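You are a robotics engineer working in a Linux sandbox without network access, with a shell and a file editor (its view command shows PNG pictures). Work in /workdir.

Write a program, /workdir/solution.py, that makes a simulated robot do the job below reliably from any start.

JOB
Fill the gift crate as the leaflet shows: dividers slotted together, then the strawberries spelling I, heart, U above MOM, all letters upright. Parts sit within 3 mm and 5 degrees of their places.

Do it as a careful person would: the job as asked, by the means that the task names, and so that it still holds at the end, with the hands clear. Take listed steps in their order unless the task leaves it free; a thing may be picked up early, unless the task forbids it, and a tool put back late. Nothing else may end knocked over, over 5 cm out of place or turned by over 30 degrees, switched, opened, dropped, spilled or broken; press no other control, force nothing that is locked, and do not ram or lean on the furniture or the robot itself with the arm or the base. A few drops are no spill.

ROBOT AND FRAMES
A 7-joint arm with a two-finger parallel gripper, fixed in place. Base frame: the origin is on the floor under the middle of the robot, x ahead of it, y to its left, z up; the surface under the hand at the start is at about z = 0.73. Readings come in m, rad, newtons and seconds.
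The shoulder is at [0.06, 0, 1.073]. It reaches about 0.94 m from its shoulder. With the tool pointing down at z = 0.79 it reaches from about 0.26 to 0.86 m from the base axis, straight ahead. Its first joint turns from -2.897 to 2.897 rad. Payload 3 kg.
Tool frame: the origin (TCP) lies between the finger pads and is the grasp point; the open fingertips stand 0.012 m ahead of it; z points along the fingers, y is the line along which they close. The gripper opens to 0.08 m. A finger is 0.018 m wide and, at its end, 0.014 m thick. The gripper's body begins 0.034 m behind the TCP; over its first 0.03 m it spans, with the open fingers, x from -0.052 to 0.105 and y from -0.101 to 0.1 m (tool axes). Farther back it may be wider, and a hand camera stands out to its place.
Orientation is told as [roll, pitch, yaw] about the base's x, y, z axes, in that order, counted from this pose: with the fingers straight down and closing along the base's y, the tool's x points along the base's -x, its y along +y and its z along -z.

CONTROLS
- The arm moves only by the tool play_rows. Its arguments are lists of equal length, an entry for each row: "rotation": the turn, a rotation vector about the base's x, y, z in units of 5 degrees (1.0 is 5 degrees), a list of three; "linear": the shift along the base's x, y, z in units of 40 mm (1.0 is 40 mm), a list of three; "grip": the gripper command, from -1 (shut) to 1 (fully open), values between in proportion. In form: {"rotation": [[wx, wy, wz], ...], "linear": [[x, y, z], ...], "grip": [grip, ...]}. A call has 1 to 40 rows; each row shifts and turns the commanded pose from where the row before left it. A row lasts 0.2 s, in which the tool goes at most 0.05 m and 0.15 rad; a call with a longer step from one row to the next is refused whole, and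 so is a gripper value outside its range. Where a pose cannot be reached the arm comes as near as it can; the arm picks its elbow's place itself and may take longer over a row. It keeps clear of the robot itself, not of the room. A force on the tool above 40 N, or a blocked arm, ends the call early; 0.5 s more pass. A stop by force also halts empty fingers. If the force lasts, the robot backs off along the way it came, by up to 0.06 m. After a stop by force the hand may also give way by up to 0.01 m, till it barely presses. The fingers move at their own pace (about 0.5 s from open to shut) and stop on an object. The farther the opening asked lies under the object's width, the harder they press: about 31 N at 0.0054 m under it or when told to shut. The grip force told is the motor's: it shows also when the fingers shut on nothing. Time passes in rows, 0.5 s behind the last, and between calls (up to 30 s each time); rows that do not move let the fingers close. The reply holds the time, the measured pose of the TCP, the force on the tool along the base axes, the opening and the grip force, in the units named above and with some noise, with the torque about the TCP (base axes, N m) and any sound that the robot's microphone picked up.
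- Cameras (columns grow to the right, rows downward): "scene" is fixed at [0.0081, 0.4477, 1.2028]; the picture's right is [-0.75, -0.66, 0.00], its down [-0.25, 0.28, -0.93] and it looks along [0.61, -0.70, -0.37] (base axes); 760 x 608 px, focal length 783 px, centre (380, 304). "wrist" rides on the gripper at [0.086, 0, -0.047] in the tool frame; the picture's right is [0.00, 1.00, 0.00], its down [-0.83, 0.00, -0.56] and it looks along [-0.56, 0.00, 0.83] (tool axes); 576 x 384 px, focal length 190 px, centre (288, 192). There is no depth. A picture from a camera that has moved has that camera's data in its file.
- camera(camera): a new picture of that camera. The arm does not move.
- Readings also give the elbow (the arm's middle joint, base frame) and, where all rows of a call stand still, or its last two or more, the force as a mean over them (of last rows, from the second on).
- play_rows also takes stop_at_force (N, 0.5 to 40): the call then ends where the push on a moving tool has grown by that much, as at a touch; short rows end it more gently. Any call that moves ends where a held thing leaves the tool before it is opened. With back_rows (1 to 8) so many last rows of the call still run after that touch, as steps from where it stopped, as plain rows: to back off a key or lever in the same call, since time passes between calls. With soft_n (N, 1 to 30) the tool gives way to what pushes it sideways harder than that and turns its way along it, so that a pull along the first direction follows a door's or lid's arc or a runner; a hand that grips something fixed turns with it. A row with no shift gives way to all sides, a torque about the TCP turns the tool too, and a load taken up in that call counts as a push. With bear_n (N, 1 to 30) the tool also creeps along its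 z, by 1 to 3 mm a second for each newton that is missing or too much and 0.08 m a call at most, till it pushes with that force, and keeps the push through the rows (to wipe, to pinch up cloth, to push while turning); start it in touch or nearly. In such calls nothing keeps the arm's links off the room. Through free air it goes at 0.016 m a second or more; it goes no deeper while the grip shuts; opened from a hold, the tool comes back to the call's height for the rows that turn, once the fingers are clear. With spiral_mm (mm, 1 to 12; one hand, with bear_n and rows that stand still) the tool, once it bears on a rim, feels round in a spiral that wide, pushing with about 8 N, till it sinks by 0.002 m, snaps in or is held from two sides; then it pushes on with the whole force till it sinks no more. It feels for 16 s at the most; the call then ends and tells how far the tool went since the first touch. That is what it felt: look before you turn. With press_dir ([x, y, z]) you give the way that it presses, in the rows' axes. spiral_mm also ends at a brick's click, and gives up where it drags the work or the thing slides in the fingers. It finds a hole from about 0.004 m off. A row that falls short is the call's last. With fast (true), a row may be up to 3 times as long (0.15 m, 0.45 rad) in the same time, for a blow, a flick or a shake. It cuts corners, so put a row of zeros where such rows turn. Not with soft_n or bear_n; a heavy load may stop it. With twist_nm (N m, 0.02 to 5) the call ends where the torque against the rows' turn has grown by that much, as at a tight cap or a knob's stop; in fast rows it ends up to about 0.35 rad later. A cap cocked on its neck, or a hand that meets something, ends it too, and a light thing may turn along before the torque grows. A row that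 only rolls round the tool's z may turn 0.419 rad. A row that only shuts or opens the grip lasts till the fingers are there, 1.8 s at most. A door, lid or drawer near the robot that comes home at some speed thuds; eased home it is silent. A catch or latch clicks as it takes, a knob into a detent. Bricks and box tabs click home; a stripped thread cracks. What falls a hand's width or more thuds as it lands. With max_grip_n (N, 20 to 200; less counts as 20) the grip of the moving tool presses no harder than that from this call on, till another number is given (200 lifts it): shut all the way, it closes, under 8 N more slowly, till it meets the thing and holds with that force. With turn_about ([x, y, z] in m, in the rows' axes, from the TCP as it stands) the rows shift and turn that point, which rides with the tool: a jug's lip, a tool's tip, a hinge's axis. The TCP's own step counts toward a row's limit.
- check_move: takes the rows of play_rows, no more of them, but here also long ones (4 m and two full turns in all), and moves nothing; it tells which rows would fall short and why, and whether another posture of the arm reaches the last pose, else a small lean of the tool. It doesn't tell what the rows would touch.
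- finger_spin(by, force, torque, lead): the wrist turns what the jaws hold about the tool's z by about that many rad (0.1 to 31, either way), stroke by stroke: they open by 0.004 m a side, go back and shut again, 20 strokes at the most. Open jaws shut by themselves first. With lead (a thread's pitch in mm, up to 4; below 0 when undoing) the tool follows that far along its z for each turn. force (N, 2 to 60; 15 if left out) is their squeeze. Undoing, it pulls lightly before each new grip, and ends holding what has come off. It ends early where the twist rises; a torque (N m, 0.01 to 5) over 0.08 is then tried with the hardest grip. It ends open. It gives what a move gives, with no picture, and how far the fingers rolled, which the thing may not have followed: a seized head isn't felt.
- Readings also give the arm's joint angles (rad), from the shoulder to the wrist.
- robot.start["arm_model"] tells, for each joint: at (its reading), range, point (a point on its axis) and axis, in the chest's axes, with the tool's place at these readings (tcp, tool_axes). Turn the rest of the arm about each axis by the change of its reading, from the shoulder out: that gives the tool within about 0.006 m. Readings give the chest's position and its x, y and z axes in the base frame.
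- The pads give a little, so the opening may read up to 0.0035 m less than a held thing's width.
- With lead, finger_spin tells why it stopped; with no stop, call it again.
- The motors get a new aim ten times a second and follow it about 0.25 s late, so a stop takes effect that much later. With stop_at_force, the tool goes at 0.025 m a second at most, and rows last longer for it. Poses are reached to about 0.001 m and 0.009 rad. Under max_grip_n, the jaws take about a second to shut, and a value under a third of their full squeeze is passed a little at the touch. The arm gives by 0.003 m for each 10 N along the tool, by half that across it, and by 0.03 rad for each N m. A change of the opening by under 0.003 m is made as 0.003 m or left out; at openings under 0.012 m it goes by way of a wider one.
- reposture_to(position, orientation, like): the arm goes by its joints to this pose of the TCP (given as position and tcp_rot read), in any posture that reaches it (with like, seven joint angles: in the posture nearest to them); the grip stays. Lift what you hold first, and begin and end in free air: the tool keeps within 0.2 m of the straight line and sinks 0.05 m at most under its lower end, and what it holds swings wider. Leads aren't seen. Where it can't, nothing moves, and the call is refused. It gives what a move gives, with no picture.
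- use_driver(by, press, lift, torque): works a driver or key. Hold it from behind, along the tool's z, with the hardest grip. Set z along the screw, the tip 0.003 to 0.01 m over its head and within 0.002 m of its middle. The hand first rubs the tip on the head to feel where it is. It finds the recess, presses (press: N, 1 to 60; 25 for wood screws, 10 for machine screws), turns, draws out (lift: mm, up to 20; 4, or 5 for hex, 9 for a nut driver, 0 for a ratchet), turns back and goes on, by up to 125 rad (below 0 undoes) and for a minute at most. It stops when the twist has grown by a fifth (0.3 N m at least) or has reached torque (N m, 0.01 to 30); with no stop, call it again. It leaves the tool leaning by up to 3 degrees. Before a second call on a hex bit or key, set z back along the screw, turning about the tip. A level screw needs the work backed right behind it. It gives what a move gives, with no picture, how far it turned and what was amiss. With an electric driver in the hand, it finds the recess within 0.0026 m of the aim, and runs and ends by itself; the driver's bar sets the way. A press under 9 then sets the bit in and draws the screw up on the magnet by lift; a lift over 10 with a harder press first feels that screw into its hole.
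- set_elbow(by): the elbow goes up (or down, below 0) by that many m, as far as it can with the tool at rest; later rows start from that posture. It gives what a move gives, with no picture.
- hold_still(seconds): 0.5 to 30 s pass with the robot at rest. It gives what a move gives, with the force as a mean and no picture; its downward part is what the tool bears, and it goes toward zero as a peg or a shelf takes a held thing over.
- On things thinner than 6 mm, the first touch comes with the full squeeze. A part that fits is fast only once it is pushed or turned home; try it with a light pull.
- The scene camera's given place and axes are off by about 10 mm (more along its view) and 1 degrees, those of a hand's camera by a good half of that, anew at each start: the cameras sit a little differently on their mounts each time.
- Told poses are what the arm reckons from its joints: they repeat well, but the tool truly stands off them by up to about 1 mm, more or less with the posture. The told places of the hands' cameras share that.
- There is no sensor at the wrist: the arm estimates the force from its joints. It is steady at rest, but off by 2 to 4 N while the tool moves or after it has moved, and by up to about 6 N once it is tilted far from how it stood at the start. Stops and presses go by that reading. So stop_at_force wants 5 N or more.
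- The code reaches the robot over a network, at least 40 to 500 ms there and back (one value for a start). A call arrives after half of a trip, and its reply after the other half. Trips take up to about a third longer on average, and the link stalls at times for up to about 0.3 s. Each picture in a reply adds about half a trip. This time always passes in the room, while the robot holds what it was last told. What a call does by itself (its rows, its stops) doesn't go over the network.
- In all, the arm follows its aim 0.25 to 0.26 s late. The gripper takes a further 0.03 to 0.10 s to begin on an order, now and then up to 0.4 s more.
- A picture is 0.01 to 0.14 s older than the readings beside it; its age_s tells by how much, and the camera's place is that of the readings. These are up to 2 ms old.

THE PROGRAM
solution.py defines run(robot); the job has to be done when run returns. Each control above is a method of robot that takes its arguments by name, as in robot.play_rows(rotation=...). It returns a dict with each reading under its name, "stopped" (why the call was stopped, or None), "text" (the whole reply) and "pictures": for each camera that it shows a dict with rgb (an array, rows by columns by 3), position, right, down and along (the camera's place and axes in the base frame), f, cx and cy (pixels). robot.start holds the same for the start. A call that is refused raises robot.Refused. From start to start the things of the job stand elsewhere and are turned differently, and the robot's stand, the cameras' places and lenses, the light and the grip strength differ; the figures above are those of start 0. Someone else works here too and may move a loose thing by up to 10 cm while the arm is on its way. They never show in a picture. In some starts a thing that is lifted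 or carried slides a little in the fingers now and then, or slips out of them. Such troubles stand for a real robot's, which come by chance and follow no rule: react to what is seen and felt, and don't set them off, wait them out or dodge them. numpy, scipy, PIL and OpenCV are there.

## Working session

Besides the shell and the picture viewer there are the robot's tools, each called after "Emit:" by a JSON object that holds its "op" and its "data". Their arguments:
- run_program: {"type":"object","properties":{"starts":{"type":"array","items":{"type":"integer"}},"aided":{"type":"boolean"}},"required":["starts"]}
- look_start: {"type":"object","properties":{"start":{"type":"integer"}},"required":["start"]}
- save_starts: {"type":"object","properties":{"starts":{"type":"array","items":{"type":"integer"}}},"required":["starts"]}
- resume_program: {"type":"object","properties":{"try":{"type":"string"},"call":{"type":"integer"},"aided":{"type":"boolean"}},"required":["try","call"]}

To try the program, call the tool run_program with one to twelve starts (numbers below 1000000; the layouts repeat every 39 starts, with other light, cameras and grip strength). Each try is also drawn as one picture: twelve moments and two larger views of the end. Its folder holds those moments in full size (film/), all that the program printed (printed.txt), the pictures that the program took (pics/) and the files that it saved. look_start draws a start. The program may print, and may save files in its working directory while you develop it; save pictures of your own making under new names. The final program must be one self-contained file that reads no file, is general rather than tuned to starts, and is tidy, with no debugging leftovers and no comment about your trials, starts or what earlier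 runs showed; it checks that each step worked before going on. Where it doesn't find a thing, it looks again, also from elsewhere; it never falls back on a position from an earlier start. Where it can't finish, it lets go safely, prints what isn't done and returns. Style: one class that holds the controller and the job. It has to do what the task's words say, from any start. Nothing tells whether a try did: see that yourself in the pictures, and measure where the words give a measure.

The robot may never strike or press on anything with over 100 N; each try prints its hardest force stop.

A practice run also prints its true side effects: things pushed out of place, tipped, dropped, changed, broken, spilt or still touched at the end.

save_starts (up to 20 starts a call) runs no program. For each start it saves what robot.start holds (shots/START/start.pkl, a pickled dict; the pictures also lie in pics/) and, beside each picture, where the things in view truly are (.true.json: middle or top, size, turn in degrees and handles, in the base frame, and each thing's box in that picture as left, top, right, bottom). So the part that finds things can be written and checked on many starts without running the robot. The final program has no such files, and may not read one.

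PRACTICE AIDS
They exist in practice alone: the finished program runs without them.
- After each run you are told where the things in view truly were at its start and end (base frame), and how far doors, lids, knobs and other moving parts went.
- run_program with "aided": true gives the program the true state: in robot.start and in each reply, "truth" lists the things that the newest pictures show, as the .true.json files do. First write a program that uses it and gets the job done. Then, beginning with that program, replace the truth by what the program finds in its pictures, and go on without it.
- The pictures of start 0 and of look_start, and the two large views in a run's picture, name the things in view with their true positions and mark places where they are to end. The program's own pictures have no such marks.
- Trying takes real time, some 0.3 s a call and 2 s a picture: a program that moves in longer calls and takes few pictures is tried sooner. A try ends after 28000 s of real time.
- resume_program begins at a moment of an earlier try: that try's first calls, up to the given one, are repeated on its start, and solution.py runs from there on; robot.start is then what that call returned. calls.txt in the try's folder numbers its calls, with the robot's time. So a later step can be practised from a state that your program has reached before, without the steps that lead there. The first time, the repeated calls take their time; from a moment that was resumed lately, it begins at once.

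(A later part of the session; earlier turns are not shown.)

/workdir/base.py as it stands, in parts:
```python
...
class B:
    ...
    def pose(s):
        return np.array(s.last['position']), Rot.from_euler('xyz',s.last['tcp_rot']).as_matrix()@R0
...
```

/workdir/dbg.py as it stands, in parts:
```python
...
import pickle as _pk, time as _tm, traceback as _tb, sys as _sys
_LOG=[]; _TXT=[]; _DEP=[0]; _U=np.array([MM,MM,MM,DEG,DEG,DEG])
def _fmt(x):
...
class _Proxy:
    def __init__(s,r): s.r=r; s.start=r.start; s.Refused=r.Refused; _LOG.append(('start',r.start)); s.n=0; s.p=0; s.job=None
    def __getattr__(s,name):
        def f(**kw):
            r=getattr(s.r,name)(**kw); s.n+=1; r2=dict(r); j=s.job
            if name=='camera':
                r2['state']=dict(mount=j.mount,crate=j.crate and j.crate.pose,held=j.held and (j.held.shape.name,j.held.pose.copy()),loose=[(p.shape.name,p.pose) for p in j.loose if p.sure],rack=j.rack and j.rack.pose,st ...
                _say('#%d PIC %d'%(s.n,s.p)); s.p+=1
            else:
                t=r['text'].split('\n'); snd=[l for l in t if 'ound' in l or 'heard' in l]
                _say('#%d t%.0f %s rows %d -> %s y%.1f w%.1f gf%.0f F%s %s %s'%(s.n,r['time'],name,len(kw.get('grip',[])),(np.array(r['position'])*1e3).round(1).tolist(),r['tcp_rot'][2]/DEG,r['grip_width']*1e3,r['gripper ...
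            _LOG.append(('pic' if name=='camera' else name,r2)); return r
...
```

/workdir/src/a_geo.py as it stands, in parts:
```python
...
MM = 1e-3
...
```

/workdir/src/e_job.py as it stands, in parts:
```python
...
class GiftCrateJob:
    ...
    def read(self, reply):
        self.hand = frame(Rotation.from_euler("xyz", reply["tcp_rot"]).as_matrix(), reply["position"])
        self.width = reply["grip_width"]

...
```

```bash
    """Poses from start to goal, a row apart, that turn the way round which the wrist can go."""
    ends = []
    for hand in (start, goal):
        lean = to_twist(hand @ level(0, 0, 0, -yaw_of(hand)))[3:]
        ends.append(np.r_[hand[:3, 3], lean, azimuth(hand[:3, 3]) + wrist_turn(hand)])
    span = ends[1] - ends[0]
    count = int(max(norm(span[:3]) / step, (norm(span[3:6]) + abs(span[6])) / swing)) + 1
    return [frame(turn(*each[3:6]) @ turn(z=each[6]), each[:3]) for each in np.linspace(*ends, count + 1)[1:]]


def outward(point):
    return np.array([np.cos(azimuth(point)), np.sin(azimuth(point)), 0])


def pulled_in(hand, by):
    return frame(None, -by * outward(hand[:3, 3])) @ hand


def within_reach(hand):
    return pulled_in(hand, max(0, norm(hand[:2, 3] - SHOULDER[:2]) - 0.785))


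def backed(hand, by=HOVER):
    return hand @ level(0, 0, by)


def clearance(hand, opening, things):
    """The least gap between the hand and any of the things."""
    boxes = hand_boxes(opening)
    return min([1] + [gap_to_boxes(apply(inv(hand) @ other.pose, other.shape.solid), boxes)
                      for other in things if apart(other.pose, hand) < 0.5])


def headroom(hand, opening, things):
    """How far the hand may sink before it is too near the table, the crate's floor or the rack's."""
    corners = apply(hand, corners_of(hand_boxes(opening)))
    floor = np.full(corners.shape[:2], TABLE_Z)
    for other in things:
        if other.shape is CRATE or other.shape is RACK:
            size = other.shape.plate[1]
            floor[(np.abs(apply(inv(other.pose), corners)[..., :2]) < size[:2] + 2 * MM).all(2)] = TABLE_Z + size[2]
    floor[:-3] += 1.5 * MM
    floor[-3:] += 4 * MM
    return (corners[..., 2] - floor).min()


def hold(cost, hand, opening, kind, spare=0.0):
    """A way to grip a part. Spare is how much higher than the hand's given pose it still works."""
    return SimpleNamespace(cost=cost + wrist_strain(hand) / 2, hand=hand, opening=opening, kind=kind, spare=spare)


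def grips_across(part):
    """Grips of a berry's egg from above its letter: deep or shallow, upright or leaning."""
    base = part.pose if tilt_of(part.pose) > 8 * DEG else level(*part.pose[:3, 3], yaw_of(part.pose))
    for pitch, roll, yaw in product(range(-30, 31, 5), range(-20, 21, 5), (90, -90)):
        centred = base @ frame(turn(y=roll * DEG) @ turn(x=pitch * DEG) @ turn(z=yaw * DEG),
                               (0, BERRY_WIDEST, BERRY_AXIS))
        deepest = 4.5 - 0.11 * abs(pitch) - 0.17 * abs(roll)
        lean = np.hypot(pitch, 1.3 * roll) + 25 * (abs(roll) > 5 or abs(pitch) > 20) + 2 * (yaw < 0)
        for cost, depth, opening in ((0, deepest, 50), (4, deepest, 43), (12, min(deepest, -1), 43), (20, -6, 43)):
            yield hold(lean + cost, backed(centred, FINGERTIP - depth * MM), opening * MM, "across")


def tilt_left(up):
    """The tilts that a held berry has at each of the RELEASE_LEANS, given its up in the hand's frame."""
    return np.arccos(np.clip(RELEASE_LEANS[:, 2] @ up, -1, 1))


def pinches(part):
    """Grips of a fallen berry wherever two sides of it face each other, best where the hand can then right it."""
    middle = middle_of(part)
    cloud = (apply(part.pose, part.shape.hull) - middle) / MM
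    aside, tip = np.array(list(product((-7, 0, 7), (-12, -8, -4, 0, 3, 6, 9, 12)))).T[..., None]
    for pitch, roll, yaw in product(range(-30, 61, 10), (-15, 0, 15), range(0, 360, 10)):
        rotation = turn(z=yaw * DEG) @ turn(y=pitch * DEG) @ turn(x=roll * DEG)
        local = cloud @ rotation
        x, y, z = local.T
        path = (np.abs(x - aside) < 8) & (z > tip + 1)
        touches = []
        for side in (-1, 1):
            reach = np.where(path, side * y, -99)
            share = np.exp((reach - reach.max(1, keepdims=True)) / 0.7)
            touches.append(share @ local / share.sum(1, keepdims=True))
        span, centre = touches[1] - touches[0], (touches[1] + touches[0]) / 2
        skew = np.hypot(span[:, 0], span[:, 2]) / np.maximum(span[:, 1], 1)
        slope = 1 - span[:, 1] / np.ptp(y)
        left = tilt_left(part.pose[:3, 2] @ rotation).min() / DEG
        costs = (15 + 0.1 * np.hypot(pitch, 2 * roll) + np.clip(0.7 * (left - 15), 0, 35) + 150 * slope + 150 * skew ** 2
                 + 1.5 * np.clip(tip[:, 0] + 5 - centre[:, 2], 0, 5) + 0.5 * np.abs(aside[:, 0] - centre[:, 0]))
        for k in np.flatnonzero((slope < 0.25) & (skew < 0.45) & (centre[:, 2] < tip[:, 0] + 14)):
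            hand = frame(rotation, middle) @ level(aside[k, 0] * MM, centre[k, 1] * MM, FINGERTIP + tip[k, 0] * MM)
            yield hold(costs[k], hand, (span[k, 1] + 12) * MM, "pinch")


def spots_along(shape):
    """Where along a divider it may be gripped, each with its cost: best where the fingers fit into the crate."""
    best = 17 if shape is SHORT else -3
    for along in [best, *range(-60, 61, 10)]:
        if abs(along) < shape.length / MM / 2 - 12:
            yield 0.15 * abs(along - best) + 25 * (not fingers_fit(shape, along * MM)), along * MM


def fingers_fit(shape, along):
    return shape is LONG or 14 * MM < abs(along) < 52 * MM


def divider_grips(part):
    """Grips by the faces of a divider that stands or leans, by the edges of one that lies, and the scoop."""
    length_way, up = part.pose[:3, 0], part.pose[:3, 2]
    for flip in (1, -1):
        across = unit(np.cross((0, 0, 1), flip * length_way))
        line = frame(np.c_[flip * length_way, across, np.cross(flip * length_way, across)], middle_of(part))
        slope, roll = np.arcsin(line[2, 0]), np.arctan2(-up @ across, up @ line[:3, 2])
        standing = abs(np.cos(roll)) > 0.64
        lean = wrap(2 * roll + (0 if standing else np.pi)) / 2
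        for (cost, along), share, pitch in product(spots_along(part.shape), (0, 0.5, 1), {0, round(slope / DEG / 3) * 3}):
            rolled = np.clip(share * lean, -22 * DEG, 22 * DEG)
            rotation = turn(y=pitch * DEG) @ turn(x=rolled)
            cost += 0.5 * abs(lean - rolled) / DEG + 0.1 * abs(rolled) / DEG + 0.3 * abs(pitch)
            if standing:
                hand = line @ frame(rotation, (along, *turn(x=lean)[1:, 2] * 6 * MM))
                yield hold(cost, backed(hand, 6 * MM), 22 * MM, "faces")
                yield hold(cost + 8, backed(hand, 9 * MM), 14 * MM, "faces")
            else:
                hand = line @ frame(rotation, (along, 0, 0))
                yield hold(cost + 30, backed(hand, FINGERTIP - 6 * MM), 36 * MM, "edges", 6.5 * MM)
                yield hold(cost + 36, backed(hand, FINGERTIP - 6 * MM), 30 * MM, "edges", 6.5 * MM)
                yield hold(cost + 42, backed(hand, FINGERTIP - 1.5 * MM), 30 * MM, "edges", 2 * MM)
        on_rim = abs(line[2, 3] - TABLE_Z - CRATE_HEIGHT - 2 * MM) < 3 * MM
        if on_rim and not standing and abs(slope) < 3 * DEG and abs(lean) < 10 * DEG:
            for cost, along in spots_along(part.shape):
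                under = level(*line[:2, 3], TABLE_Z + CRATE_HEIGHT, np.arctan2(line[1, 0], line[0, 0]))
                scoop = hold(cost, under @ level(along, 0, -9 * MM), SCOOP[0][1] * MM, "scoop")
                scoop.side = np.sign(up @ across)
                yield scoop


def grips(part):
    if is_divider(part.shape):
        return list(divider_grips(part))
    tilt = tilt_of(part.pose)
    return [*(grips_across(part) if tilt < 40 * DEG else ()), *(pinches(part) if tilt > 8 * DEG else ())]


def misplacement(part, target):
    """How far a part's middle lies from where the target has it, and by how much it is turned."""
    flips = (0, np.pi) if is_divider(part.shape) else (0,)
    return (norm(middle_of(part) - apply(target, part.shape.middle)),
            min(swing_between(target @ level(0, 0, 0, flip), part.pose) for flip in flips))
E
git mv -f src/d_job.py src/e_job.py 2>/dev/null || mv src/d_job.py src/e_job.py
cat > src/e_job.py <<'E'


# ---------------------------------------------------------------- controller and job

class GiftCrateJob:
    """Each place is filled in rounds of finding, taking, putting and measuring a part. A step that doesn't work
    raises RuntimeError, and the next round goes on from whatever the hand holds and the camera sees."""

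    def __init__(self, robot):
        self.robot = robot
        self.held = self.stray = None
        self.read(robot.start)
        self.aim, self.opening = self.hand, OPEN
        self.told_camera = inv(self.hand) @ make_view(robot.start["pictures"]["wrist"]).told
        self.mount, self.calibrated = np.eye(4), False
        self.crate = self.rack = self.leaflet = None
        self.loose, self.bare_spots, self.failed_grips = [], [], []
        self.filled = set()

    # ------------------------------------------------------------ moving

    def read(self, reply):
        self.hand = frame(Rotation.from_euler("xyz", reply["tcp_rot"]).as_matrix(), reply["position"])
        self.width = reply["grip_width"]

    def play(self, poses, **options):
        """Takes the hand through the poses, one to a row. Tells why it was stopped, if it was."""
        for first in range(0, len(poses), 40):
            chain = [self.aim] + poses[first:first + 40]
            steps = list(zip(chain, chain[1:]))
            reply = self.robot.play_rows(
                rotation=[(to_twist(b @ inv(a))[3:] / (5 * DEG)).tolist() for a, b in steps],
                linear=[((b - a)[:3, 3] / 0.04).tolist() for a, b in steps],
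                grip=[self.opening / 0.04 - 1] * len(steps), **options)
            self.read(reply)
            stopped = reply["stopped"] or ("out of reach" if "out of reach" in reply["text"] else None)
            self.aim = self.hand if stopped else chain[-1] @ from_twist(0.4 * to_twist(inv(chain[-1]) @ self.hand))
            self.check_held(stopped)
            if stopped:
                return stopped
        return None

    def check_held(self, stopped):
        if self.held and ("left the tool" in (stopped or "")
                          or self.width < (1.2 if is_divider(self.held.shape) else 18) * MM):
            self.stray, self.held = thing(self.held.shape, self.hand @ self.held.pose, sure=False), None
            raise RuntimeError("it slipped out of the fingers")

    def path(self, goals, step, swing=0.14):
        poses = [self.aim]
        for goal in goals:
            poses += between(poses[-1], goal, step, swing)
        return poses[1:]

    def move(self, *goals, step=30 * MM):
        poses = self.path(goals, step)
        stopped = self.play(poses + poses[-1:])
        if stopped:
            raise RuntimeError(f"a move was stopped: {stopped}")

    def feel(self, *goals, force=8):
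        """Goes slowly through the goals until something is touched. Tells how far is left to go."""
        self.play(self.path(goals, 4 * MM, 0.02), stop_at_force=force)
        return (inv(goals[-1]) @ self.hand)[2, 3]

    def settle(self, goal, within):
        for _ in range(3):
            if apart(self.hand, goal) < within:
                break
            self.aim = self.hand
            self.move(goal)

    def set_grip(self, opening, **options):
        self.opening = min(opening, OPEN)
        self.play([self.aim] * 2, **options)

    def lowest(self, hand):
        """The height of the lowest point of the hand and of what it holds."""
        points = corners_of(hand_boxes(self.opening)).reshape(-1, 3)
        if self.held:
            points = np.vstack([points, apply(self.held.pose, self.held.shape.solid)])
        return apply(hand, points)[:, 2].min()

    def travel(self, goal):
        """Up, across and down to the goal, drawing back from the leaflet where that is in the way."""
        if apart(self.aim, goal) < 15 * MM and swing_between(self.aim, goal) < 15 * DEG:
            return self.move(goal)
        depth = max(hand[2, 3] - self.lowest(hand) for hand in [self.aim] + self.path([goal], 1))
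        z = depth + (LADEN_PASS_Z if self.held else EMPTY_PASS_Z)
        up, over = (raised(hand, max(0, z - hand[2, 3])) for hand in (self.aim, goal))
        leaflet = [self.leaflet] if self.leaflet else []
        for back in (0, 0.04, 0.08, 0.14):
            goals = [up] + [pulled_in(hand, back) for hand in (up, over) if back] + [over, goal]
            if all(clearance(hand, OPEN, leaflet) > 5 * MM for hand in self.path(goals, 0.02)):
                break
        return self.move(*goals, step=(25 if self.held else 40) * MM)

    # ------------------------------------------------------------ what is known

    def target(self, index):
        return self.crate.pose @ PLACES[index].within

    def contents(self):
        return [thing(PLACES[index].shape, self.target(index)) for index in self.filled]

    def things(self, but=None):
        known = [self.crate, self.rack, self.leaflet] + self.contents() + self.loose
        return [other for other in known if other and other is not but]

    def missing(self):
        return [place.shape for index, place in enumerate(PLACES) if index not in self.filled]

    def found(self, shape):
        return [part for part in self.loose if part.shape is shape and part.sure]

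    def note_loose(self, parts):
        """Newly seen parts replace those known at their places, and the oldest of their kind."""
        kept, missing = [], self.missing()
        for part in sorted(parts + self.loose, key=lambda each: not each.sure):
            room = sum(shape is part.shape for shape in missing) - sum(each.shape is part.shape for each in kept)
            if room > 0 and all(norm(middle_of(part) - middle_of(each)) > (8 if is_divider(each.shape) else 22) * MM
                                for each in kept):
                kept.append(part)
        self.loose = kept

    def forget(self, part):
        self.loose = [other for other in self.loose if other is not part]

    def note_crate(self, found):
        """The crate is the same when turned half round; the message keeps the direction it had."""
        if not found or found.quality < 0.7:
            return False
        heading = yaw_of(self.crate.pose) if self.filled else azimuth(found.pose[:3, 3]) - 80 * DEG
        if abs(wrap(yaw_of(found.pose) - heading)) > np.pi / 2:
            found.pose = found.pose @ level(0, 0, 0, np.pi)
        self.crate = found
        return True

    # ------------------------------------------------------------ looking

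    def look(self):
        view = make_view(self.robot.camera(camera="wrist")["pictures"]["wrist"], self.mount)
        view.hand = view.told @ inv(self.told_camera)
        view.screens = [(view.hand, finger_boxes(self.width, (1 if self.calibrated else 7) * MM))]
        return screened(view, [self.leaflet] if self.leaflet else [])

    def look_over(self, point, height, ahead=0.0, turned=0.0, pitch=0.0):
        hand = level(*point[:2], TABLE_Z + height, azimuth(point) + turned * DEG)
        hand = within_reach(hand @ frame(turn(y=pitch * DEG), (ahead, 0, 0)))
        while clearance(hand, OPEN, [self.leaflet] if self.leaflet else []) < 10 * MM:
            hand = pulled_in(hand, 0.02)
        if not self.held:
            self.opening = OPEN
        self.travel(hand)
        return self.look()

    def look_around(self, point, height):
        """Views of a point from three sides."""
        turns = (90, 5, -80) if wrist_turn(self.hand) > 5 * DEG else (-80, 5, 90)
        return [self.look_over(point, height, turned=turned) for turned in turns]

    def stations(self, first_side):
        """Points of the table around the crate, beginning on its left (1) or right (-1)."""
        middle = self.crate.pose[:3, 3] if self.crate else np.array(self.robot.start["position"])
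        ahead = outward(middle)
        left = np.cross((0, 0, 1), ahead)
        for out, aside in ((0, 0.24), (0, 0), (-0.17, 0.2), (-0.17, 0), (-0.05, 0.36), (0.1, 0.24),
                           (0, -0.24), (-0.17, -0.2)):
            yield middle + out * ahead + aside * first_side * left

    def see_crate(self, view):
        """Finds the crate in this view, where it last was or elsewhere."""
        if self.held:
            view = screened(view, [thing(self.held.shape, view.hand @ self.held.pose)])
        if self.crate:
            near = screened(view, self.contents() + self.loose)
            if self.note_crate(find_crate_near(near, self.crate.pose, 12 * MM, self.calibrated)):
                return True
        return self.note_crate(find_crate(view, self.calibrated))

    def locate_crate(self):
        """A view from high over the crate."""
        for _ in range(3):
            if self.crate:
                view = self.look_over(self.crate.pose[:3, 3], 0.22, -0.04)
                if self.see_crate(view):
                    return view
            if not any(self.see_crate(self.look_over(point, 0.22)) for point in self.stations(1)):
                break
        raise RuntimeError("the crate was not found")

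    def calibrate(self):
        """Finds how the camera sits on the hand from views of the crate from several sides."""
        views, matches, misfit = [], [], np.inf
        for height, ahead, turned, pitch in ((0.11, 0, 0, 0), (0.08, 0, -90, 0), (0.11, -0.04, -30, -20),
                                             (0.12, 0.02, 30, 20), (0.08, 0, 90, 0), (0.08, 0, 150, 0)):
            view = self.look_over(self.crate.pose[:3, 3], height, ahead, turned, pitch)
            found = find_crate_near(view, self.crate.pose, 25 * MM, calibrated=False)
            if found and found.quality > 0.65:
                views.append(view)
                matches += found.matches
                self.mount, self.crate.pose, misfit = solve_mount(views, matches, self.crate.pose)
        self.calibrated = len(views) >= 5 and misfit < 1.2
        if not self.calibrated:
            self.mount = np.eye(4)
            raise RuntimeError("the views of the crate don't agree")

    def see_leaflet(self):
        view = self.locate_crate()
        middle = self.crate.pose[:3, 3]
        view.screens = view.screens[:1]
        pose = find_leaflet(view, middle + 0.2 * outward(middle))
        if pose is not None:
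            self.leaflet = thing(LEAFLET, pose)

    def see_table(self):
        """Notes patches of bare table before the crate, where a berry can be set down and taken anew."""
        middle = self.crate.pose[:3, 3]
        view = self.look_over(middle - 0.16 * outward(middle), 0.2)
        bare, places = from_above(view, greenness(view).astype(np.float32), TABLE_Z, 10 * MM)
        room = cv2.distanceTransform((bare > 0.4).astype(np.uint8), cv2.DIST_L2, 5) * 10 * MM
        reach = norm(places[..., :2] - SHOULDER[:2], axis=2)
        fit_for_use = (room > 45 * MM) & (reach > 0.34) & (reach < 0.72)
        self.bare_spots = list(zip(places[fit_for_use], room[fit_for_use]))

    def see_berries(self, view):
        seen = find_berries(screened(view, [self.crate] + self.contents()), self.missing())
        for part in seen:
            part.sure = part.quality > SURE
        self.note_loose([part for part in seen if all(apart(part.pose, each.pose) > 22 * MM for each in self.contents())])

    def see_dividers(self, view):
        view = screened(view, [self.crate])
        found = find_rack(view, self.crate.pose)
        if found and found.quality > 0.6:
            self.rack, slots = found, rack_slots(found.pose)
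            self.note_loose(list(filter(None, (
                find_divider_near(screened(view, [other for other in slots if other is not slot]), slot.pose, 8 * MM)
                for slot in slots))))

    def see_part(self, view, part):
        """Finds a loose part again from the one view that the hand has above it."""
        view = screened(view, self.things(but=part))
        if tilt_of(part.pose) > 6 * DEG:
            found = fit([view], part.shape, part.pose, (1, 1, 1, 2, 2, 2), (3, 2, 2))
            return found if found.quality > 0.4 else None
        if is_divider(part.shape):
            starts = search(view, part.shape, [part.pose @ level(0, 0, 0, a * DEG) for a in (-2, 0, 2)], 6 * MM)
            found = best_of(fit([view], part.shape, start, (3, 5, 0.5, 0.5, 0.3, 5), (3, 2, 2)) for start in starts)
        else:
            found = find_berry_near(view, part.shape, part.pose[:3, 3], 14 * MM)
        return found if found and found.quality > SURE else None

    def see_held(self, view):
        """Measures how the held part sits in the fingers; it is taken to have slid only where the picture shows so."""
        shape, fits = self.held.shape, []
        for slid, swung in product((0, 3, 6, 9), (0, 4, -4) if is_divider(shape) else (0, 12, -12)):
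            pose = view.hand @ frame(turn(y=swung * DEG), (0, 0, -slid * MM)) @ self.held.pose
            if is_divider(shape):
                found = fit([view], shape, pose, (0.4, 1, 1, 0.3, 0.4, 1), (3, 2, 2))
            else:
                found = fit_berry(view, shape, pose, (1, 3, 2, 6, 3, 8))
            found.quality -= 0.01 * slid + 0.1 * bool(swung)
            fits.append(found)
        found = best_of(fits)
        self.held.pose = inv(view.hand) @ found.pose
        return found

    def find_in(self, views, guess, radius):
        """Finds the crate, if it is near, and then a part that may lie any way up."""
        if apart(guess.pose, self.crate.pose) < 0.16 and self.see_crate(views[1]):
            near = [screened(view, self.contents() + self.loose + [guess]) for view in views]
            self.note_crate(fit(near, CRATE, self.crate.pose, (3, 3, 0.5, 0.1, 0.1, 3), (2, 2)))
        return find_anyhow(views, guess, [other for other in self.things() if other.sure], radius)

    def examine(self, guess):
        """Measures a part from close by. Notes it as a loose one if it is surely there."""
        found = self.find_in(self.look_around(middle_of(guess), 0.11), guess, 30 * MM)
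        if found.sure:
            self.note_loose([found])
        return found

    def search_for(self, shape, last_seen=None):
        """Looks for a part where it was last seen and then all over the table, however it may lie."""
        see = self.see_dividers if is_divider(shape) else self.see_berries
        wanted = sum(each is shape for each in self.missing())
        if last_seen is None:
            see(self.locate_crate())
            kin = [part.pose[:3, 3] for part in self.loose if is_divider(part.shape) == is_divider(shape)]
            if kin:
                see(self.look_over(np.mean(kin, axis=0), 0.11 if is_divider(shape) else 0.17, 0.02))
            wanted = 1
        for point in [last_seen] * (last_seen is not None) + list(self.stations(1 if is_divider(shape) else -1)):
            if len(self.found(shape)) >= wanted:
                break
            views = self.look_around(point, 0.17)
            see(views[1])
            if len(self.found(shape)) < wanted:
                self.examine(self.find_in(views, thing(shape, level(*point[:2], TABLE_Z)), 0.13))

    # ------------------------------------------------------------ taking

    def goals(self, shape, target, in_hand):
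        """The hand's poses that bring a held part to the target; a divider may go in either way round."""
        flips = (0, np.pi) if is_divider(shape) else (0,)
        hands = [target @ level(0, 0, 0, flip) @ inv(in_hand) for flip in flips]
        return sorted(filter(reachable, hands), key=wrist_strain)

    def plan_grip(self, part, target):
        """The best way to take a part: firm, clear of other things, and leading straight to the target."""
        others, best = self.things(but=part), None
        for way in sorted(grips(part), key=lambda each: each.cost):
            if best and way.cost >= best.cost:
                break
            lift = -min(headroom(way.hand, way.opening, others), 0)
            way.hand = raised(way.hand, lift)
            if lift > way.spare or not (reachable(way.hand) and reachable(backed(way.hand))):
                continue
            gap = min(clearance(backed(way.hand, up), way.opening, others) for up in (0, HOVER / 2)) / MM
            way.cost += 3 * np.clip(4 - gap, 0, 3) + 25 * max(0, 1 - gap)
            if way.kind == "across" and not self.goals(part.shape, target, inv(way.hand) @ part.pose):
                way.cost += 25
            way.cost += 30 * sum(norm((way.hand - hand)[:3, 3]) < 9 * MM and swing_between(way.hand, hand) < 25 * DEG
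                                 for hand in self.failed_grips)
            if not best or way.cost < best.cost:
                best = way
        if not best:
            raise RuntimeError("it is out of reach")
        return best

    def approach(self, part, target):
        """Brings the open hand over a part and makes sure that it is still there. Returns the planned grip."""
        for _ in range(3):
            way = self.plan_grip(part, target)
            self.opening = way.opening
            self.travel(backed(way.hand))
            found = self.see_part(self.look(), part)
            if not found:
                raise RuntimeError("it is no longer where it was")
            before, part.pose = part.pose, found.pose
            if apart(before, part.pose) < 8 * MM and swing_between(before, part.pose) < 12 * DEG:
                break
        way = self.plan_grip(part, target)
        self.opening = way.opening
        self.travel(backed(way.hand))
        return way

    def scoop(self, way):
        """Raises a divider that lies on the rim: the ledge behind one pad lifts its top edge while the other
        pad holds its foot, until it stands between the fingers. Returns its pose then."""
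        start = way.hand
        for pad, opening, ledge in SCOOP[1:]:
            self.opening = opening * MM
            self.move(start @ level(0, way.side * (pad + opening / 2 - 12) * MM, (ledge + 3) * MM), step=4 * MM)

    def take(self, part, target):
        self.forget(part)
        self.stray = part
        way = self.approach(part, target)
        self.failed_grips.append(way.hand)
        self.move(backed(way.hand, 30 * MM))
        left = self.feel(way.hand)
        if left > 2.5 * MM:
            raise RuntimeError("the fingers met something on their way down")
        if way.kind == "edges":
            self.move(raised(way.hand, max(left, 0) + 0.3 * MM))
        in_hand = inv(self.hand) @ part.pose
        if way.kind == "scoop":
            self.scoop(way)
            in_hand = level(in_hand[0, 3], 0, -22 * MM)
        self.set_grip(0.0, max_grip_n=200 if way.kind in ("faces", "scoop") else 20)
        if not (1.2 * MM < self.width < 27 * MM if is_divider(part.shape) else 22 * MM < self.width < way.opening - MM):
            raise RuntimeError("the fingers missed it")
        if way.kind == "faces":
            upright = np.sign(in_hand[2, 2])
            length_way = unit(in_hand[:3, 0] * [1, 0, 1])
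            across = np.array([0, upright * np.sign(length_way[0]), 0])
            in_hand[:3, :3] = np.c_[length_way, across, np.cross(length_way, across)]
        if way.kind != "pinch":
            in_hand[1, 3] -= apply(in_hand, part.shape.middle)[1]
        self.held = SimpleNamespace(shape=part.shape, pose=in_hand, kind=way.kind)
        self.stray = None
        self.move(raised(self.aim, 12 * MM), step=6 * MM)
        self.failed_grips.pop()

    # ------------------------------------------------------------ putting

    def let_go(self, expected=None, wider=12 * MM):
        """Opens and backs off. What was held is then expected at this pose, and has to be looked at."""
        if self.held:
            self.stray = thing(self.held.shape, self.hand @ self.held.pose if expected is None else expected)
        self.held = None
        self.set_grip(self.width + wider)
        self.move(backed(self.aim), step=15 * MM)

    def is_ready(self, target):
        """Whether the held part can go to its target in this grip."""
        shape, pose = self.held.shape, self.held.pose
        if is_divider(shape):
            middle = apply(pose, shape.middle)
            sits_well = self.width < 7 * MM and self.held.kind != "edges" and fingers_fit(shape, middle[0])
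        else:
            sits_well = self.held.kind == "across" and abs(pose[1, 2]) < 0.16
        return sits_well and tilt_of(pose) < 25 * DEG and bool(self.goals(shape, target, pose))

    def aim_at(self, index):
        """Brings the held part over its place, checking part and crate in one picture.
        Returns the hand's pose that seats it."""
        def seating():
            if not self.is_ready(self.target(index)):
                raise RuntimeError("it can't go into its place in this grip")
            return self.goals(self.held.shape, self.target(index), self.held.pose)[0]

        for _ in range(4):
            goal = seating()
            self.travel(raised(goal, 32 * MM if is_divider(self.held.shape) else 44 * MM))
            view = self.look()
            self.see_held(view)
            if not self.see_crate(view):
                self.locate_crate()
            elif apart(goal, seating()) < 5 * MM:
                return seating()
        self.held.kind = "pinch"
        raise RuntimeError("it doesn't come to rest over its place")

    def insert_divider(self, index):
        """One end goes into its slot first and slides up to the wall; the other end then fits too."""
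        seat = self.aim_at(index) @ self.held.pose
        side, half = np.sign(-self.held.pose[2, 0] or 1), self.held.shape.length / 2
        steps = [seat @ frame(turn(y=side * rise * MM / (2 * half)), (side * (half + shift * MM), 0, lift * MM))
                 @ level(-side * half, 0, 0) @ inv(self.held.pose)
                 for shift, lift, rise in ((-1.5, 29, 18), (-1.5, 15, 18), (1.5, 15, 18), (2.5, 15, 3),
                                           (1.7, 10, 0), (1.7, -1, 0))]
        self.move(steps[0])
        left = self.feel(*steps[1:], force=12)
        self.let_go(seat if left < 6 * MM else None)

    def lay_on_rim(self, index):
        """Lays the held divider flat across the crate's rim, from where it can be scooped up the right way."""
        shape = self.held.shape
        along = apply(self.held.pose, shape.middle)[0]
        if self.width < 7 * MM:
            lying = frame(turn(x=-22 * DEG)) @ level(0, 0, -25 * MM) @ level(along, 0, 0)
        else:
            slope = np.arcsin(self.held.pose[2, 0] * np.sign(self.held.pose[0, 0]))
            lying = frame(turn(y=-slope), apply(self.held.pose, shape.middle)) @ level(0, 0, -3 * MM)
        place = raised(self.target(index), DIVIDER_HEIGHT)
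        spots = ([place @ level(0, 0, 0, np.pi / 2)] if shape is LONG
                 else [place @ level(side * 16 * MM, 0, 0) for side in (1, -1)])
        hands = [spot @ level(0, 0, 0, flip) @ inv(lying) for spot in spots for flip in (0, np.pi)]
        hand = max(hands, key=lambda each: reachable(each) - 0.01 * wrist_strain(each)
                   + 100 * min(clearance(each, 40 * MM, self.things()), 5 * MM))
        self.travel(raised(hand, 25 * MM))
        self.feel(hand, force=6)
        self.let_go(wider=OPEN if self.width < 7 * MM else 10 * MM)

    def set_berry(self, index):
        goal = self.aim_at(index)
        fingers = apply(goal, corners_of(finger_boxes(self.width)))[..., 2].min()
        goal = raised(goal, max(0, self.crate.pose[2, 3] + CRATE_HEIGHT + 1.5 * MM - fingers))
        self.move(raised(goal, 30 * MM))
        if self.feel(goal) > 2.5 * MM:
            self.held.kind = "pinch"
            raise RuntimeError("it met something over its cell")
        self.settle(goal, 1 * MM)
        self.let_go(self.target(index), wider=10 * MM)

    def park(self, index):
        """Sets the held berry down on the table, as upright as may be and turned as its place wants."""
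        shape, others = self.held.shape, self.things()
        releases = []
        for lean, tilt in zip(RELEASE_LEANS, tilt_left(self.held.pose[:3, 2])):
            hand = frame(lean, (0, 0, TABLE_Z))
            hand = raised(hand, TABLE_Z - apply(hand @ self.held.pose, shape.hull)[:, 2].min())
            drop = max(0, -headroom(hand, self.width + 12 * MM, []))
            releases.append((max(tilt / DEG, 10) + 0.1 * tilt / DEG + 0.5 * drop / MM, raised(hand, drop)))
        release = min(releases, key=lambda entry: entry[0])[1]
        heading = yaw_of(self.target(index)) - yaw_of(release @ self.held.pose)
        solids = cKDTree(np.vstack([apply(other.pose, other.shape.solid)[:, :2] for other in others]))
        spots = sorted(self.bare_spots, key=lambda spot: norm(spot[0] - self.hand[:3, 3])
                       - 4 * min(spot[1], solids.query(spot[0][:2])[0], 80 * MM))
        for (spot, _), off in product(spots[:200:5], sorted(range(-180, 180, 15), key=abs)):
            hand = level(*spot[:2], 0, heading + off * DEG) @ release
            if reachable(hand) and reachable(raised(hand, 0.06)) and clearance(hand, OPEN, others) > 8 * MM:
                self.travel(raised(hand, 15 * MM))
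                self.feel(raised(hand, 0.5 * MM), force=6)
                return self.let_go()
        self.see_table()
        raise RuntimeError("there is no room to set it down")

    def put(self, index):
        divider = is_divider(self.held.shape)
        if self.is_ready(self.target(index)):
            (self.insert_divider if divider else self.set_berry)(index)
        else:
            (self.lay_on_rim if divider else self.park)(index)

    # ------------------------------------------------------------ the job

    def is_seated(self, part, index, patience):
        """Whether a part lies at its place. At first it is held to well within what the job allows."""
        shift, swing = misplacement(part, self.target(index))
        return shift < (2.6 - 0.8 * patience) * MM and swing < (4.5 - 1.0 * patience) * DEG

    def prepare(self):
        if not self.crate:
            self.note_crate(find_crate(make_view(self.robot.start["pictures"]["wrist"]), False))
        self.see_leaflet()
        self.calibrate()
        self.see_leaflet()
        self.see_table()

    def advance(self, index, patience):
        """One round of work on a place."""
        shape = PLACES[index].shape
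        if not self.calibrated:
            self.prepare()
        if self.stray:
            stray, self.stray = self.stray, None
            found = self.examine(stray) if stray.sure else stray
            if not found.sure:
                self.search_for(stray.shape, middle_of(stray))
            elif found.shape is shape and self.is_seated(found, index, patience):
                self.forget(found)
                return self.filled.add(index)
        if not self.held:
            if not self.found(shape):
                self.search_for(shape)
            if not self.found(shape):
                raise RuntimeError("it was not found")
            self.take(min(self.found(shape), key=lambda part: apart(part.pose, self.crate.pose)), self.target(index))
        return self.put(index)

    def back_off(self):
        """Gets the hand clear of whatever stopped it."""
        self.aim = self.hand
        if self.lowest(self.hand) < LADEN_PASS_Z:
            if not self.held and self.opening == 0:
                self.set_grip(self.width + 10 * MM)
            self.move(backed(self.aim, 30 * MM), step=10 * MM)

    def fill(self, index):
        troubled = False
        for count in range(16):
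            try:
                if troubled:
                    troubled = False
                    self.back_off()
                self.advance(index, patience=max(0, 1 - count / 6))
            except (RuntimeError, ValueError, self.robot.Refused) as trouble:
                print(f"{PLACES[index].shape.name}: {trouble}")
                troubled = True
            if index in self.filled:
                return True
        return False

    def run(self):
        for index in range(len(PLACES)):
            if not self.fill(index):
                break
        self.locate_crate()


def run(robot):
    GiftCrateJob(robot).run()
E
python - <<'E'
s=open('/workdir/dbg.py').read()
s=s.replace("loose=[(p.shape.name,p.pose) for p in j.loose]","loose=[(p.shape.name,p.pose) for p in j.loose if p.sure],rack=j.rack and j.rack.pose,stray=j.stray and (j.stray.shape.name,j.stray.pose)")
s=s.replace("filled=[k for k,p in enumerate(PLACES) if any(p is q for q in j.filled)]","filled=sorted(j.filled)")
s=s.replace("'is_filled','seating','obstacles'}","'target','found','forget','lowest','check_held','stations','travel','look_over','is_ready','put','advance','approach','see_leaflet_'}")
s=s.replace("+(' q%.2f'%x.quality if hasattr(x,'quality') else '')","+(' q%.2f'%x.quality if hasattr(x,'quality') else '')+(' e%.2f m%.2f'%(x.edges,x.merit) if hasattr(x,'edges') else '')+(' n%.2f/%.2f'%tuple(x.notch) if hasattr(x,'notch') else '')")
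s=s.replace("        return getattr(x,'name','ns')","        if hasattr(x,'cost'): return '%s c%.0f o%.0f %s'%(x.kind,x.cost,x.opening*1e3,_fmt(x.hand))\n        return getattr(x,'name','ns')")
s=s.replace("        if name=='calibrate'","""        if name in('find_in','see_part','see_held') and r is not None: x+=' '+_truth(r)
        if name=='is_seated': x=' off %.1fmm %.1fdeg'%tuple(np.array(misplacement(a[0],self.target(a[1])))/[MM,DEG])
        if name=='calibrate'""")
s=s.replace("def _wrap(name,fn):","""_KEY={'long divider':'long','short divider':'short','berry I':'white','berry heart':'red','berry U':'pink','berry M':'brown','berry O':'beige'}
def _truth(f):
    tr=[r for t,r in _LOG if r.get('truth')]
    if not tr: return ''
    c=[t for r in tr[-3:][::-1] for t in r['truth'] if t['name'].startswith(_KEY[f.shape.name])]
    if not c: return 'TRUTH none'
    p=apply(f.pose,[0,MM,19*MM] if f.shape.body is not None else f.shape.middle); t=min(c,key=lambda t:round(norm(t['centre']-p)/.02))
    return 'TRUTH d%s tilt%d dyaw%.0f'%(((p-t['centre'])*1e3).round(1).tolist(),t['tilt'],wrap(2*(np.arctan2(f.pose[1,0],f.pose[0,0])-t['yaw']*DEG))/2/DEG)
def _wrap(name,fn):""")
open('/workdir/dbg.py','w').write(s)
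E
./build.sh; cat t8.py | head -30
```

```text
1745 solution.py
from dev import *
M=pickle.load(open('mounts.pkl','rb')); ims=[]; good=[]
for run in RUNS:
    L=load(run)
    sv=wviews(L,['survey'],M[run])[0]; cr=find_crate(sv)
    g=find_leaflet(sv,cr.pose[:3,3]+.2*np.array([np.cos(azimuth(cr.pose[:3,3])),np.sin(azimuth(cr.pose[:3,3])),0]))
    things=[cr,NS(shape=LEAFLET,pose=g)]; o=''
    for v in [sv]+wviews(L,['rack'],M[run])[:1]:
        v=screened(v,things); r=find_rack(v,cr.pose); R=[tpose(t) for t in v.truth if 'rack' in t['name']]
        if r and R:
            slots=[NS(shape=SHORT,pose=r.pose@level(0,k*RACK_PITCH,RACK_TOP)) for k in(-1,0,1)]
            ds=[find_divider_near(screened(v,[o for o in slots if o is not s]),s.pose,8*MM) for s in slots]
            o+=' rack q %.2f d %.1f '%(r.quality,apart(r.pose,R[0])*1e3)+str([d and (d.shape.name[:4],round(float(d.quality),2)) for d in ds])
    print(run,o)
    for v in [sv]+wviews(L,['berries'],M[run]):
        v=screened(v,things)
        t=time.time(); bs=find_berries(v); tr=[(NAMES[t['name'].split()[0]],tpose(t)) for t in v.truth if 'straw' in t['name']]
        ok=lambda b,s,T:b.shape is s and apart(b.pose,T)<.008 and abs(wrap(yaw_of(b.pose)-yaw_of(T)))<.15
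        print('   ',sorted(round(float(b.quality),2) for b in bs if any(ok(b,s,T) for s,T in tr))[:3],'missed',[s.name for s,T in tr if not any(ok(b,s,T) for b in bs)],'false',[(b.shape.name,round(float(b.q0),2),round(float(b.like),2),round(min(apart(b.pose,T) for s,T in tr)*1e3)) for b in bs if not any(ok(b,s,T) for s,T in tr)],'%.1fs'%(time.time()-t))
```

```bash
cd /workdir; cat > ed.py <<'E'
def sub(f,a,b,n=1):
    f={'a':'src/a_geo.py','b':'src/b_shapes.py','c':'src/c_vision.py','w':'src/c_wide.py','d':'src/d_plan.py','e':'src/e_job.py'}.get(f,f)
    s=open('/workdir/'+f).read(); assert s.count(a)==n,(f,a,s.count(a)); open('/workdir/'+f,'w').write(s.replace(a,b))
E
python - <<'E'
from ed import sub
sub('e','pose=in_hand, kind=way.kind)','pose=in_hand, direct=way.kind in ("faces", "scoop", "across"))')
sub('e','self.held.kind = "pinch"','self.held.direct = False',2)
sub('e','''self.width < 7 * MM and self.held.kind != "edges" and fingers_fit''','''self.width < 7 * MM and fingers_fit''')
sub('e','''self.held.kind == "across" and abs(pose[1, 2]) < 0.16
        return sits_well and''','''abs(pose[1, 2]) < 0.16
        return self.held.direct and sits_well and''')
sub('e','''until it stands between the fingers. Returns its pose then."""''','''until it stands between the fingers."""''')
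sub('dbg.py',"""            r=getattr(s.r,name)(**kw); s.n+=1;""","""            j=s.job; cut=False
            if name=='play_rows' and j.held and len(kw['grip'])>5 and 'stop_at_force' not in kw and _DROP:
                key=j.held.shape.name+str(len(j.filled)); rate=_DROP[0 if j.held.shape.body is None else 1]
                if key not in s.dropped and s.rng.random()<rate:
                    k=int(s.rng.uniform(.15,.95)*len(kw['grip'])); cut=True; kw={a:b[:k+2] for a,b in kw.items()}; kw['grip']=[-1 if i<k else 1 for i in range(len(kw['grip']))]
                s.dropped.add(key)
            r=getattr(s.r,name)(**kw)
            if cut: r=dict(r,stopped='DEV DROP the held thing left the tool'); j.opening=.08
            s.n+=1;""")
sub('dbg.py',"s.p=0; s.job=None","s.p=0; s.job=None; s.dropped=set(); s.rng=np.random.default_rng(int(_tm.time()*1e3)%2**31)")
sub('dbg.py',"_LOG=[];","_DROP=None\n_LOG=[];")
E
cat > build.sh <<'E'
#!/bin/bash
cd /workdir; cat src/[a-z]_*.py > solution.py; [ "$1" = final ] || cat dbg.py >> solution.py; [ "$1" = drop ] && echo "_DROP=($2,$3)" >> solution.py; python -m py_compile solution.py && wc -l solution.py
E
./build.sh; python -m pyflakes solution.py 2>/dev/null | head
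```

```text
1754 solution.py
```

Emit:
{"op": "run_program", "data": {"starts": [0,1,2,3], "aided": true}}

```text
start 0: the program ran to its end; ended at 1025 s after 454 calls; force stops 0; side effects: none; picture: runs/019_start0/film.png
truly, at the start (base frame, m): gift crate middle [0.587, -0.119, 0.745], turned 2.0 degrees; long divider middle [0.663, 0.081, 0.75], turned -85.0 degrees; short divider middle [0.583, 0.075, 0.75], turned -85.0 degrees; short divider middle [0.623, 0.078, 0.75], turned -85.0 degrees; white letter strawberry middle [0.514, -0.274, 0.749], turned 83.0 degrees; red heart strawberry middle [0.597, -0.255, 0.749], turned -101.0 degrees; pink letter strawberry middle [0.678, -0.325, 0.752], turned -82.0 degrees; brown letter strawberry middle [0.678, -0.395, 0.753], turned -102.0 degrees; beige letter strawberry middle [0.699, -0.477, 0.753], turned 94.0 degrees; brown letter strawberry middle [0.57, -0.396, 0.753], turned 121.0 degrees; baking tray middle [0.636, -0.395, 0.735], turned -90.0 degrees; divider rack middle [0.623, 0.078, 0.738], turned -85.0 degrees; crate leaflet middle [0.871, -0.078, 0.863], turned -84.0 degrees
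truly, at the end (base frame, m): gift crate middle [0.629, -0.114, 0.745], turned 6.0 degrees; long divider middle [0.628, -0.114, 0.748], turned -174.0 degrees; short divider middle [0.583, 0.074, 0.75], turned -85.0 degrees; short divider middle [0.623, 0.078, 0.75], turned -85.0 degrees; white letter strawberry middle [0.514, -0.274, 0.749], turned 83.0 degrees; red heart strawberry middle [0.597, -0.255, 0.749], turned -101.0 degrees; pink letter strawberry middle [0.678, -0.325, 0.752], turned -82.0 degrees; brown letter strawberry middle [0.678, -0.395, 0.753], turned -102.0 degrees; beige letter strawberry middle [0.699, -0.477, 0.753], turned 94.0 degrees; brown letter strawberry middle [0.57, -0.396, 0.753], turned 121.0 degrees; divider rack middle [0.623, 0.078, 0.738], turned -85.0 degrees; crate leaflet middle [0.871, -0.078, 0.863], turned -84.0 degrees; baking tray middle [0.636, -0.395, 0.735], turned -90.0 degrees
ERR 1,-0,0/0 -192,-14,2/-1 -192,2,2/-1 187,112,-6/-103 47,102,-6/73 -83,180,-2/92 37,318,-2/72 -32,401,-2/-92 32,307,-2/-65
calls 454 pics 155 cpu 205

start 1: the program ran to its end; ended at 1085 s after 548 calls; force stops 0; side effects: none; picture: runs/019_start1/film.png
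truly, at the start (base frame, m): gift crate middle [0.626, -0.089, 0.745], turned -158.0 degrees; long divider middle [0.663, 0.213, 0.75], turned -62.0 degrees; short divider middle [0.592, 0.175, 0.75], turned -62.0 degrees; short divider middle [0.627, 0.194, 0.75], turned -62.0 degrees; white letter strawberry middle [0.519, -0.255, 0.749], turned -64.0 degrees; red heart strawberry middle [0.515, -0.346, 0.749], turned -124.0 degrees; pink letter strawberry middle [0.683, -0.286, 0.752], turned -82.0 degrees; brown letter strawberry middle [0.69, -0.382, 0.753], turned -4.0 degrees; beige letter strawberry middle [0.614, -0.439, 0.753], turned 88.0 degrees; brown letter strawberry middle [0.605, -0.27, 0.753], turned -25.0 degrees; divider rack middle [0.627, 0.194, 0.738], turned -62.0 degrees
truly, at the end (base frame, m): gift crate middle [0.602, -0.078, 0.745], turned -157.0 degrees; long divider middle [0.602, -0.077, 0.748], turned -157.0 degrees; short divider middle [0.627, -0.066, 0.748], turned -67.0 degrees; short divider middle [0.626, -0.065, 0.772], turned -67.0 degrees; white letter strawberry middle [0.519, -0.255, 0.749], turned -64.0 degrees; red heart strawberry middle [0.515, -0.346, 0.749], turned -124.0 degrees; pink letter strawberry middle [0.683, -0.286, 0.752], turned -82.0 degrees; brown letter strawberry middle [0.69, -0.382, 0.753], turned -4.0 degrees; beige letter strawberry middle [0.614, -0.439, 0.753], turned 88.0 degrees; brown letter strawberry middle [0.605, -0.27, 0.753], turned -25.0 degrees; divider rack middle [0.625, 0.193, 0.738], turned -61.0 degrees; baking tray middle [0.642, -0.357, 0.735], turned -90.0 degrees; crate leaflet middle [0.92, -0.042, 0.863], turned -91.0 degrees
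short divider: it is no longer where it was
short divider: the fingers met something on their way down
short divider: the fingers met something on their way down
short divider: the fingers met something on their way down
short divider: the fingers met something on their way down
ERR -0,-1,0/0 -1,-0,0/0 -3,55,24/0 202,95,-6/93 185,178,-6/33 -49,188,-2/75 128,211,-2/132 130,370,-2/-115 16,211,-2/132
calls 548 pics 203 cpu 246

start 2: the program ran to its end; ended at 1092 s after 491 calls; force stops 0; side effects: none; picture: runs/019_start2/film.png
truly, at the start (base frame, m): gift crate middle [0.571, 0.357, 0.745], turned 45.0 degrees; long divider middle [0.436, 0.57, 0.75], turned -45.0 degrees; short divider middle [0.379, 0.513, 0.75], turned -45.0 degrees; short divider middle [0.407, 0.542, 0.75], turned -45.0 degrees; white letter strawberry middle [0.8, 0.131, 0.753], turned -32.0 degrees; red heart strawberry middle [0.604, 0.191, 0.749], turned 33.0 degrees; pink letter strawberry middle [0.759, 0.287, 0.752], turned -38.0 degrees; brown letter strawberry middle [0.808, 0.236, 0.753], turned -58.0 degrees; beige letter strawberry middle [0.856, 0.187, 0.753], turned -24.0 degrees; brown letter strawberry middle [0.698, 0.24, 0.753], turned 126.0 degrees
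truly, at the end (base frame, m): gift crate middle [0.422, 0.301, 0.745], turned -135.0 degrees; long divider middle [0.423, 0.301, 0.748], turned 45.0 degrees; short divider middle [0.402, 0.281, 0.748], turned 135.0 degrees; short divider middle [0.442, 0.321, 0.748], turned 135.0 degrees; white letter strawberry middle [0.357, 0.285, 0.755], turned 45.0 degrees; red heart strawberry middle [0.396, 0.325, 0.755], turned 42.0 degrees; pink letter strawberry middle [0.437, 0.364, 0.754], turned 44.0 degrees; brown letter strawberry middle [0.485, 0.319, 0.755], turned 44.0 degrees; beige letter strawberry middle [0.445, 0.276, 0.755], turned 46.0 degrees; brown letter strawberry middle [0.406, 0.237, 0.755], turned 45.0 degrees; divider rack middle [0.406, 0.541, 0.738], turned -46.0 degrees; baking tray middle [0.778, 0.207, 0.735], turned -46.0 degrees
long divider: the views of the crate don't agree
berry heart: it slipped out of the fingers
berry M: it slipped out of the fingers
ERR 1,-1,0/0 0,0,0/0 0,-0,0/0 -1,-0,0/0 -1,0,0/-3 -1,-1,0/-1 -1,-1,0/0 -1,-1,0/1 1,1,0/-1
calls 491 pics 144 cpu 129

start 3: the program ran to its end; ended at 1091 s after 447 calls; force stops 0; side effects: divider short0 is still touched; picture: runs/019_start3/film.png
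truly, at the start (base frame, m): gift crate middle [0.492, 0.396, 0.745], turned -132.0 degrees; long divider middle [0.363, 0.647, 0.75], turned -35.0 degrees; short divider middle [0.318, 0.582, 0.75], turned -35.0 degrees; short divider middle [0.34, 0.614, 0.75], turned -35.0 degrees; white letter strawberry middle [0.704, 0.183, 0.753], turned -46.0 degrees; red heart strawberry middle [0.606, 0.305, 0.753], turned -80.0 degrees; pink letter strawberry middle [0.704, 0.344, 0.752], turned -52.0 degrees; brown letter strawberry middle [0.739, 0.283, 0.753], turned -72.0 degrees; beige letter strawberry middle [0.773, 0.223, 0.753], turned -38.0 degrees; brown letter strawberry middle [0.669, 0.243, 0.753], turned -55.0 degrees; divider rack middle [0.34, 0.614, 0.738], turned -35.0 degrees
truly, at the end (base frame, m): gift crate middle [0.501, 0.326, 0.752], turned -155.0 degrees; long divider middle [0.5, 0.325, 0.755], turned -155.0 degrees; short divider middle [0.258, 0.548, 0.93], turned 70.0 degrees; short divider middle [0.339, 0.612, 0.75], turned -35.0 degrees; white letter strawberry middle [0.704, 0.183, 0.753], turned -46.0 degrees; red heart strawberry middle [0.659, 0.325, 0.753], turned -117.0 degrees; pink letter strawberry middle [0.704, 0.344, 0.752], turned -52.0 degrees; brown letter strawberry middle [0.739, 0.283, 0.753], turned -72.0 degrees; beige letter strawberry middle [0.773, 0.223, 0.753], turned -38.0 degrees; brown letter strawberry middle [0.669, 0.243, 0.753], turned -55.0 degrees; divider rack middle [0.339, 0.612, 0.738], turned -35.0 degrees
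short divider: the crate was not found
short divider: the crate was not found
short divider: the crate was not found
short divider: the crate was not found
short divider: the crate was not found
short divider: the crate was not found
short divider: the crate was not found
short divider: it slipped out of the fingers
short divider: the crate was not found
short divider: it slipped out of the fingers
short divider: the crate was not found
short divider: it slipped out of the fingers
short divider: the crate was not found
short divider: the crate was not found
short divider: the crate was not found
1737, in run
    p.job=GiftCrateJob(p); p.job.run()
                           ~~~~~~~~~^^
  File "solution.py", line 1717, in g
    try: r=fn(self,*a,**k)
           ~~^^^^^^^^^^^^^
  File "solution.py", line 1660, in run
    self.locate_crate()
    ~~~~~~~~~~~~~~~~~^^
  File "solution.py", line 1717, in g
    try: r=fn(self,*a,**k)
           ~~^^^^^^^^^^^^^
  File "solution.py", line 1289, in locate_crate
    raise RuntimeError("the crate was not found")
RuntimeError: the crate was not found

ERR -1,-0,0/0t4 304,98,172/-45t8 328,54,2/30 180,-250,-2/-71 143,-103,-2/-142 136,-104,-2/-77 173,-113,-2/-80 203,-175,-2/-63 61,-113,-2/-80
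calls 447 pics 194 cpu 287
```

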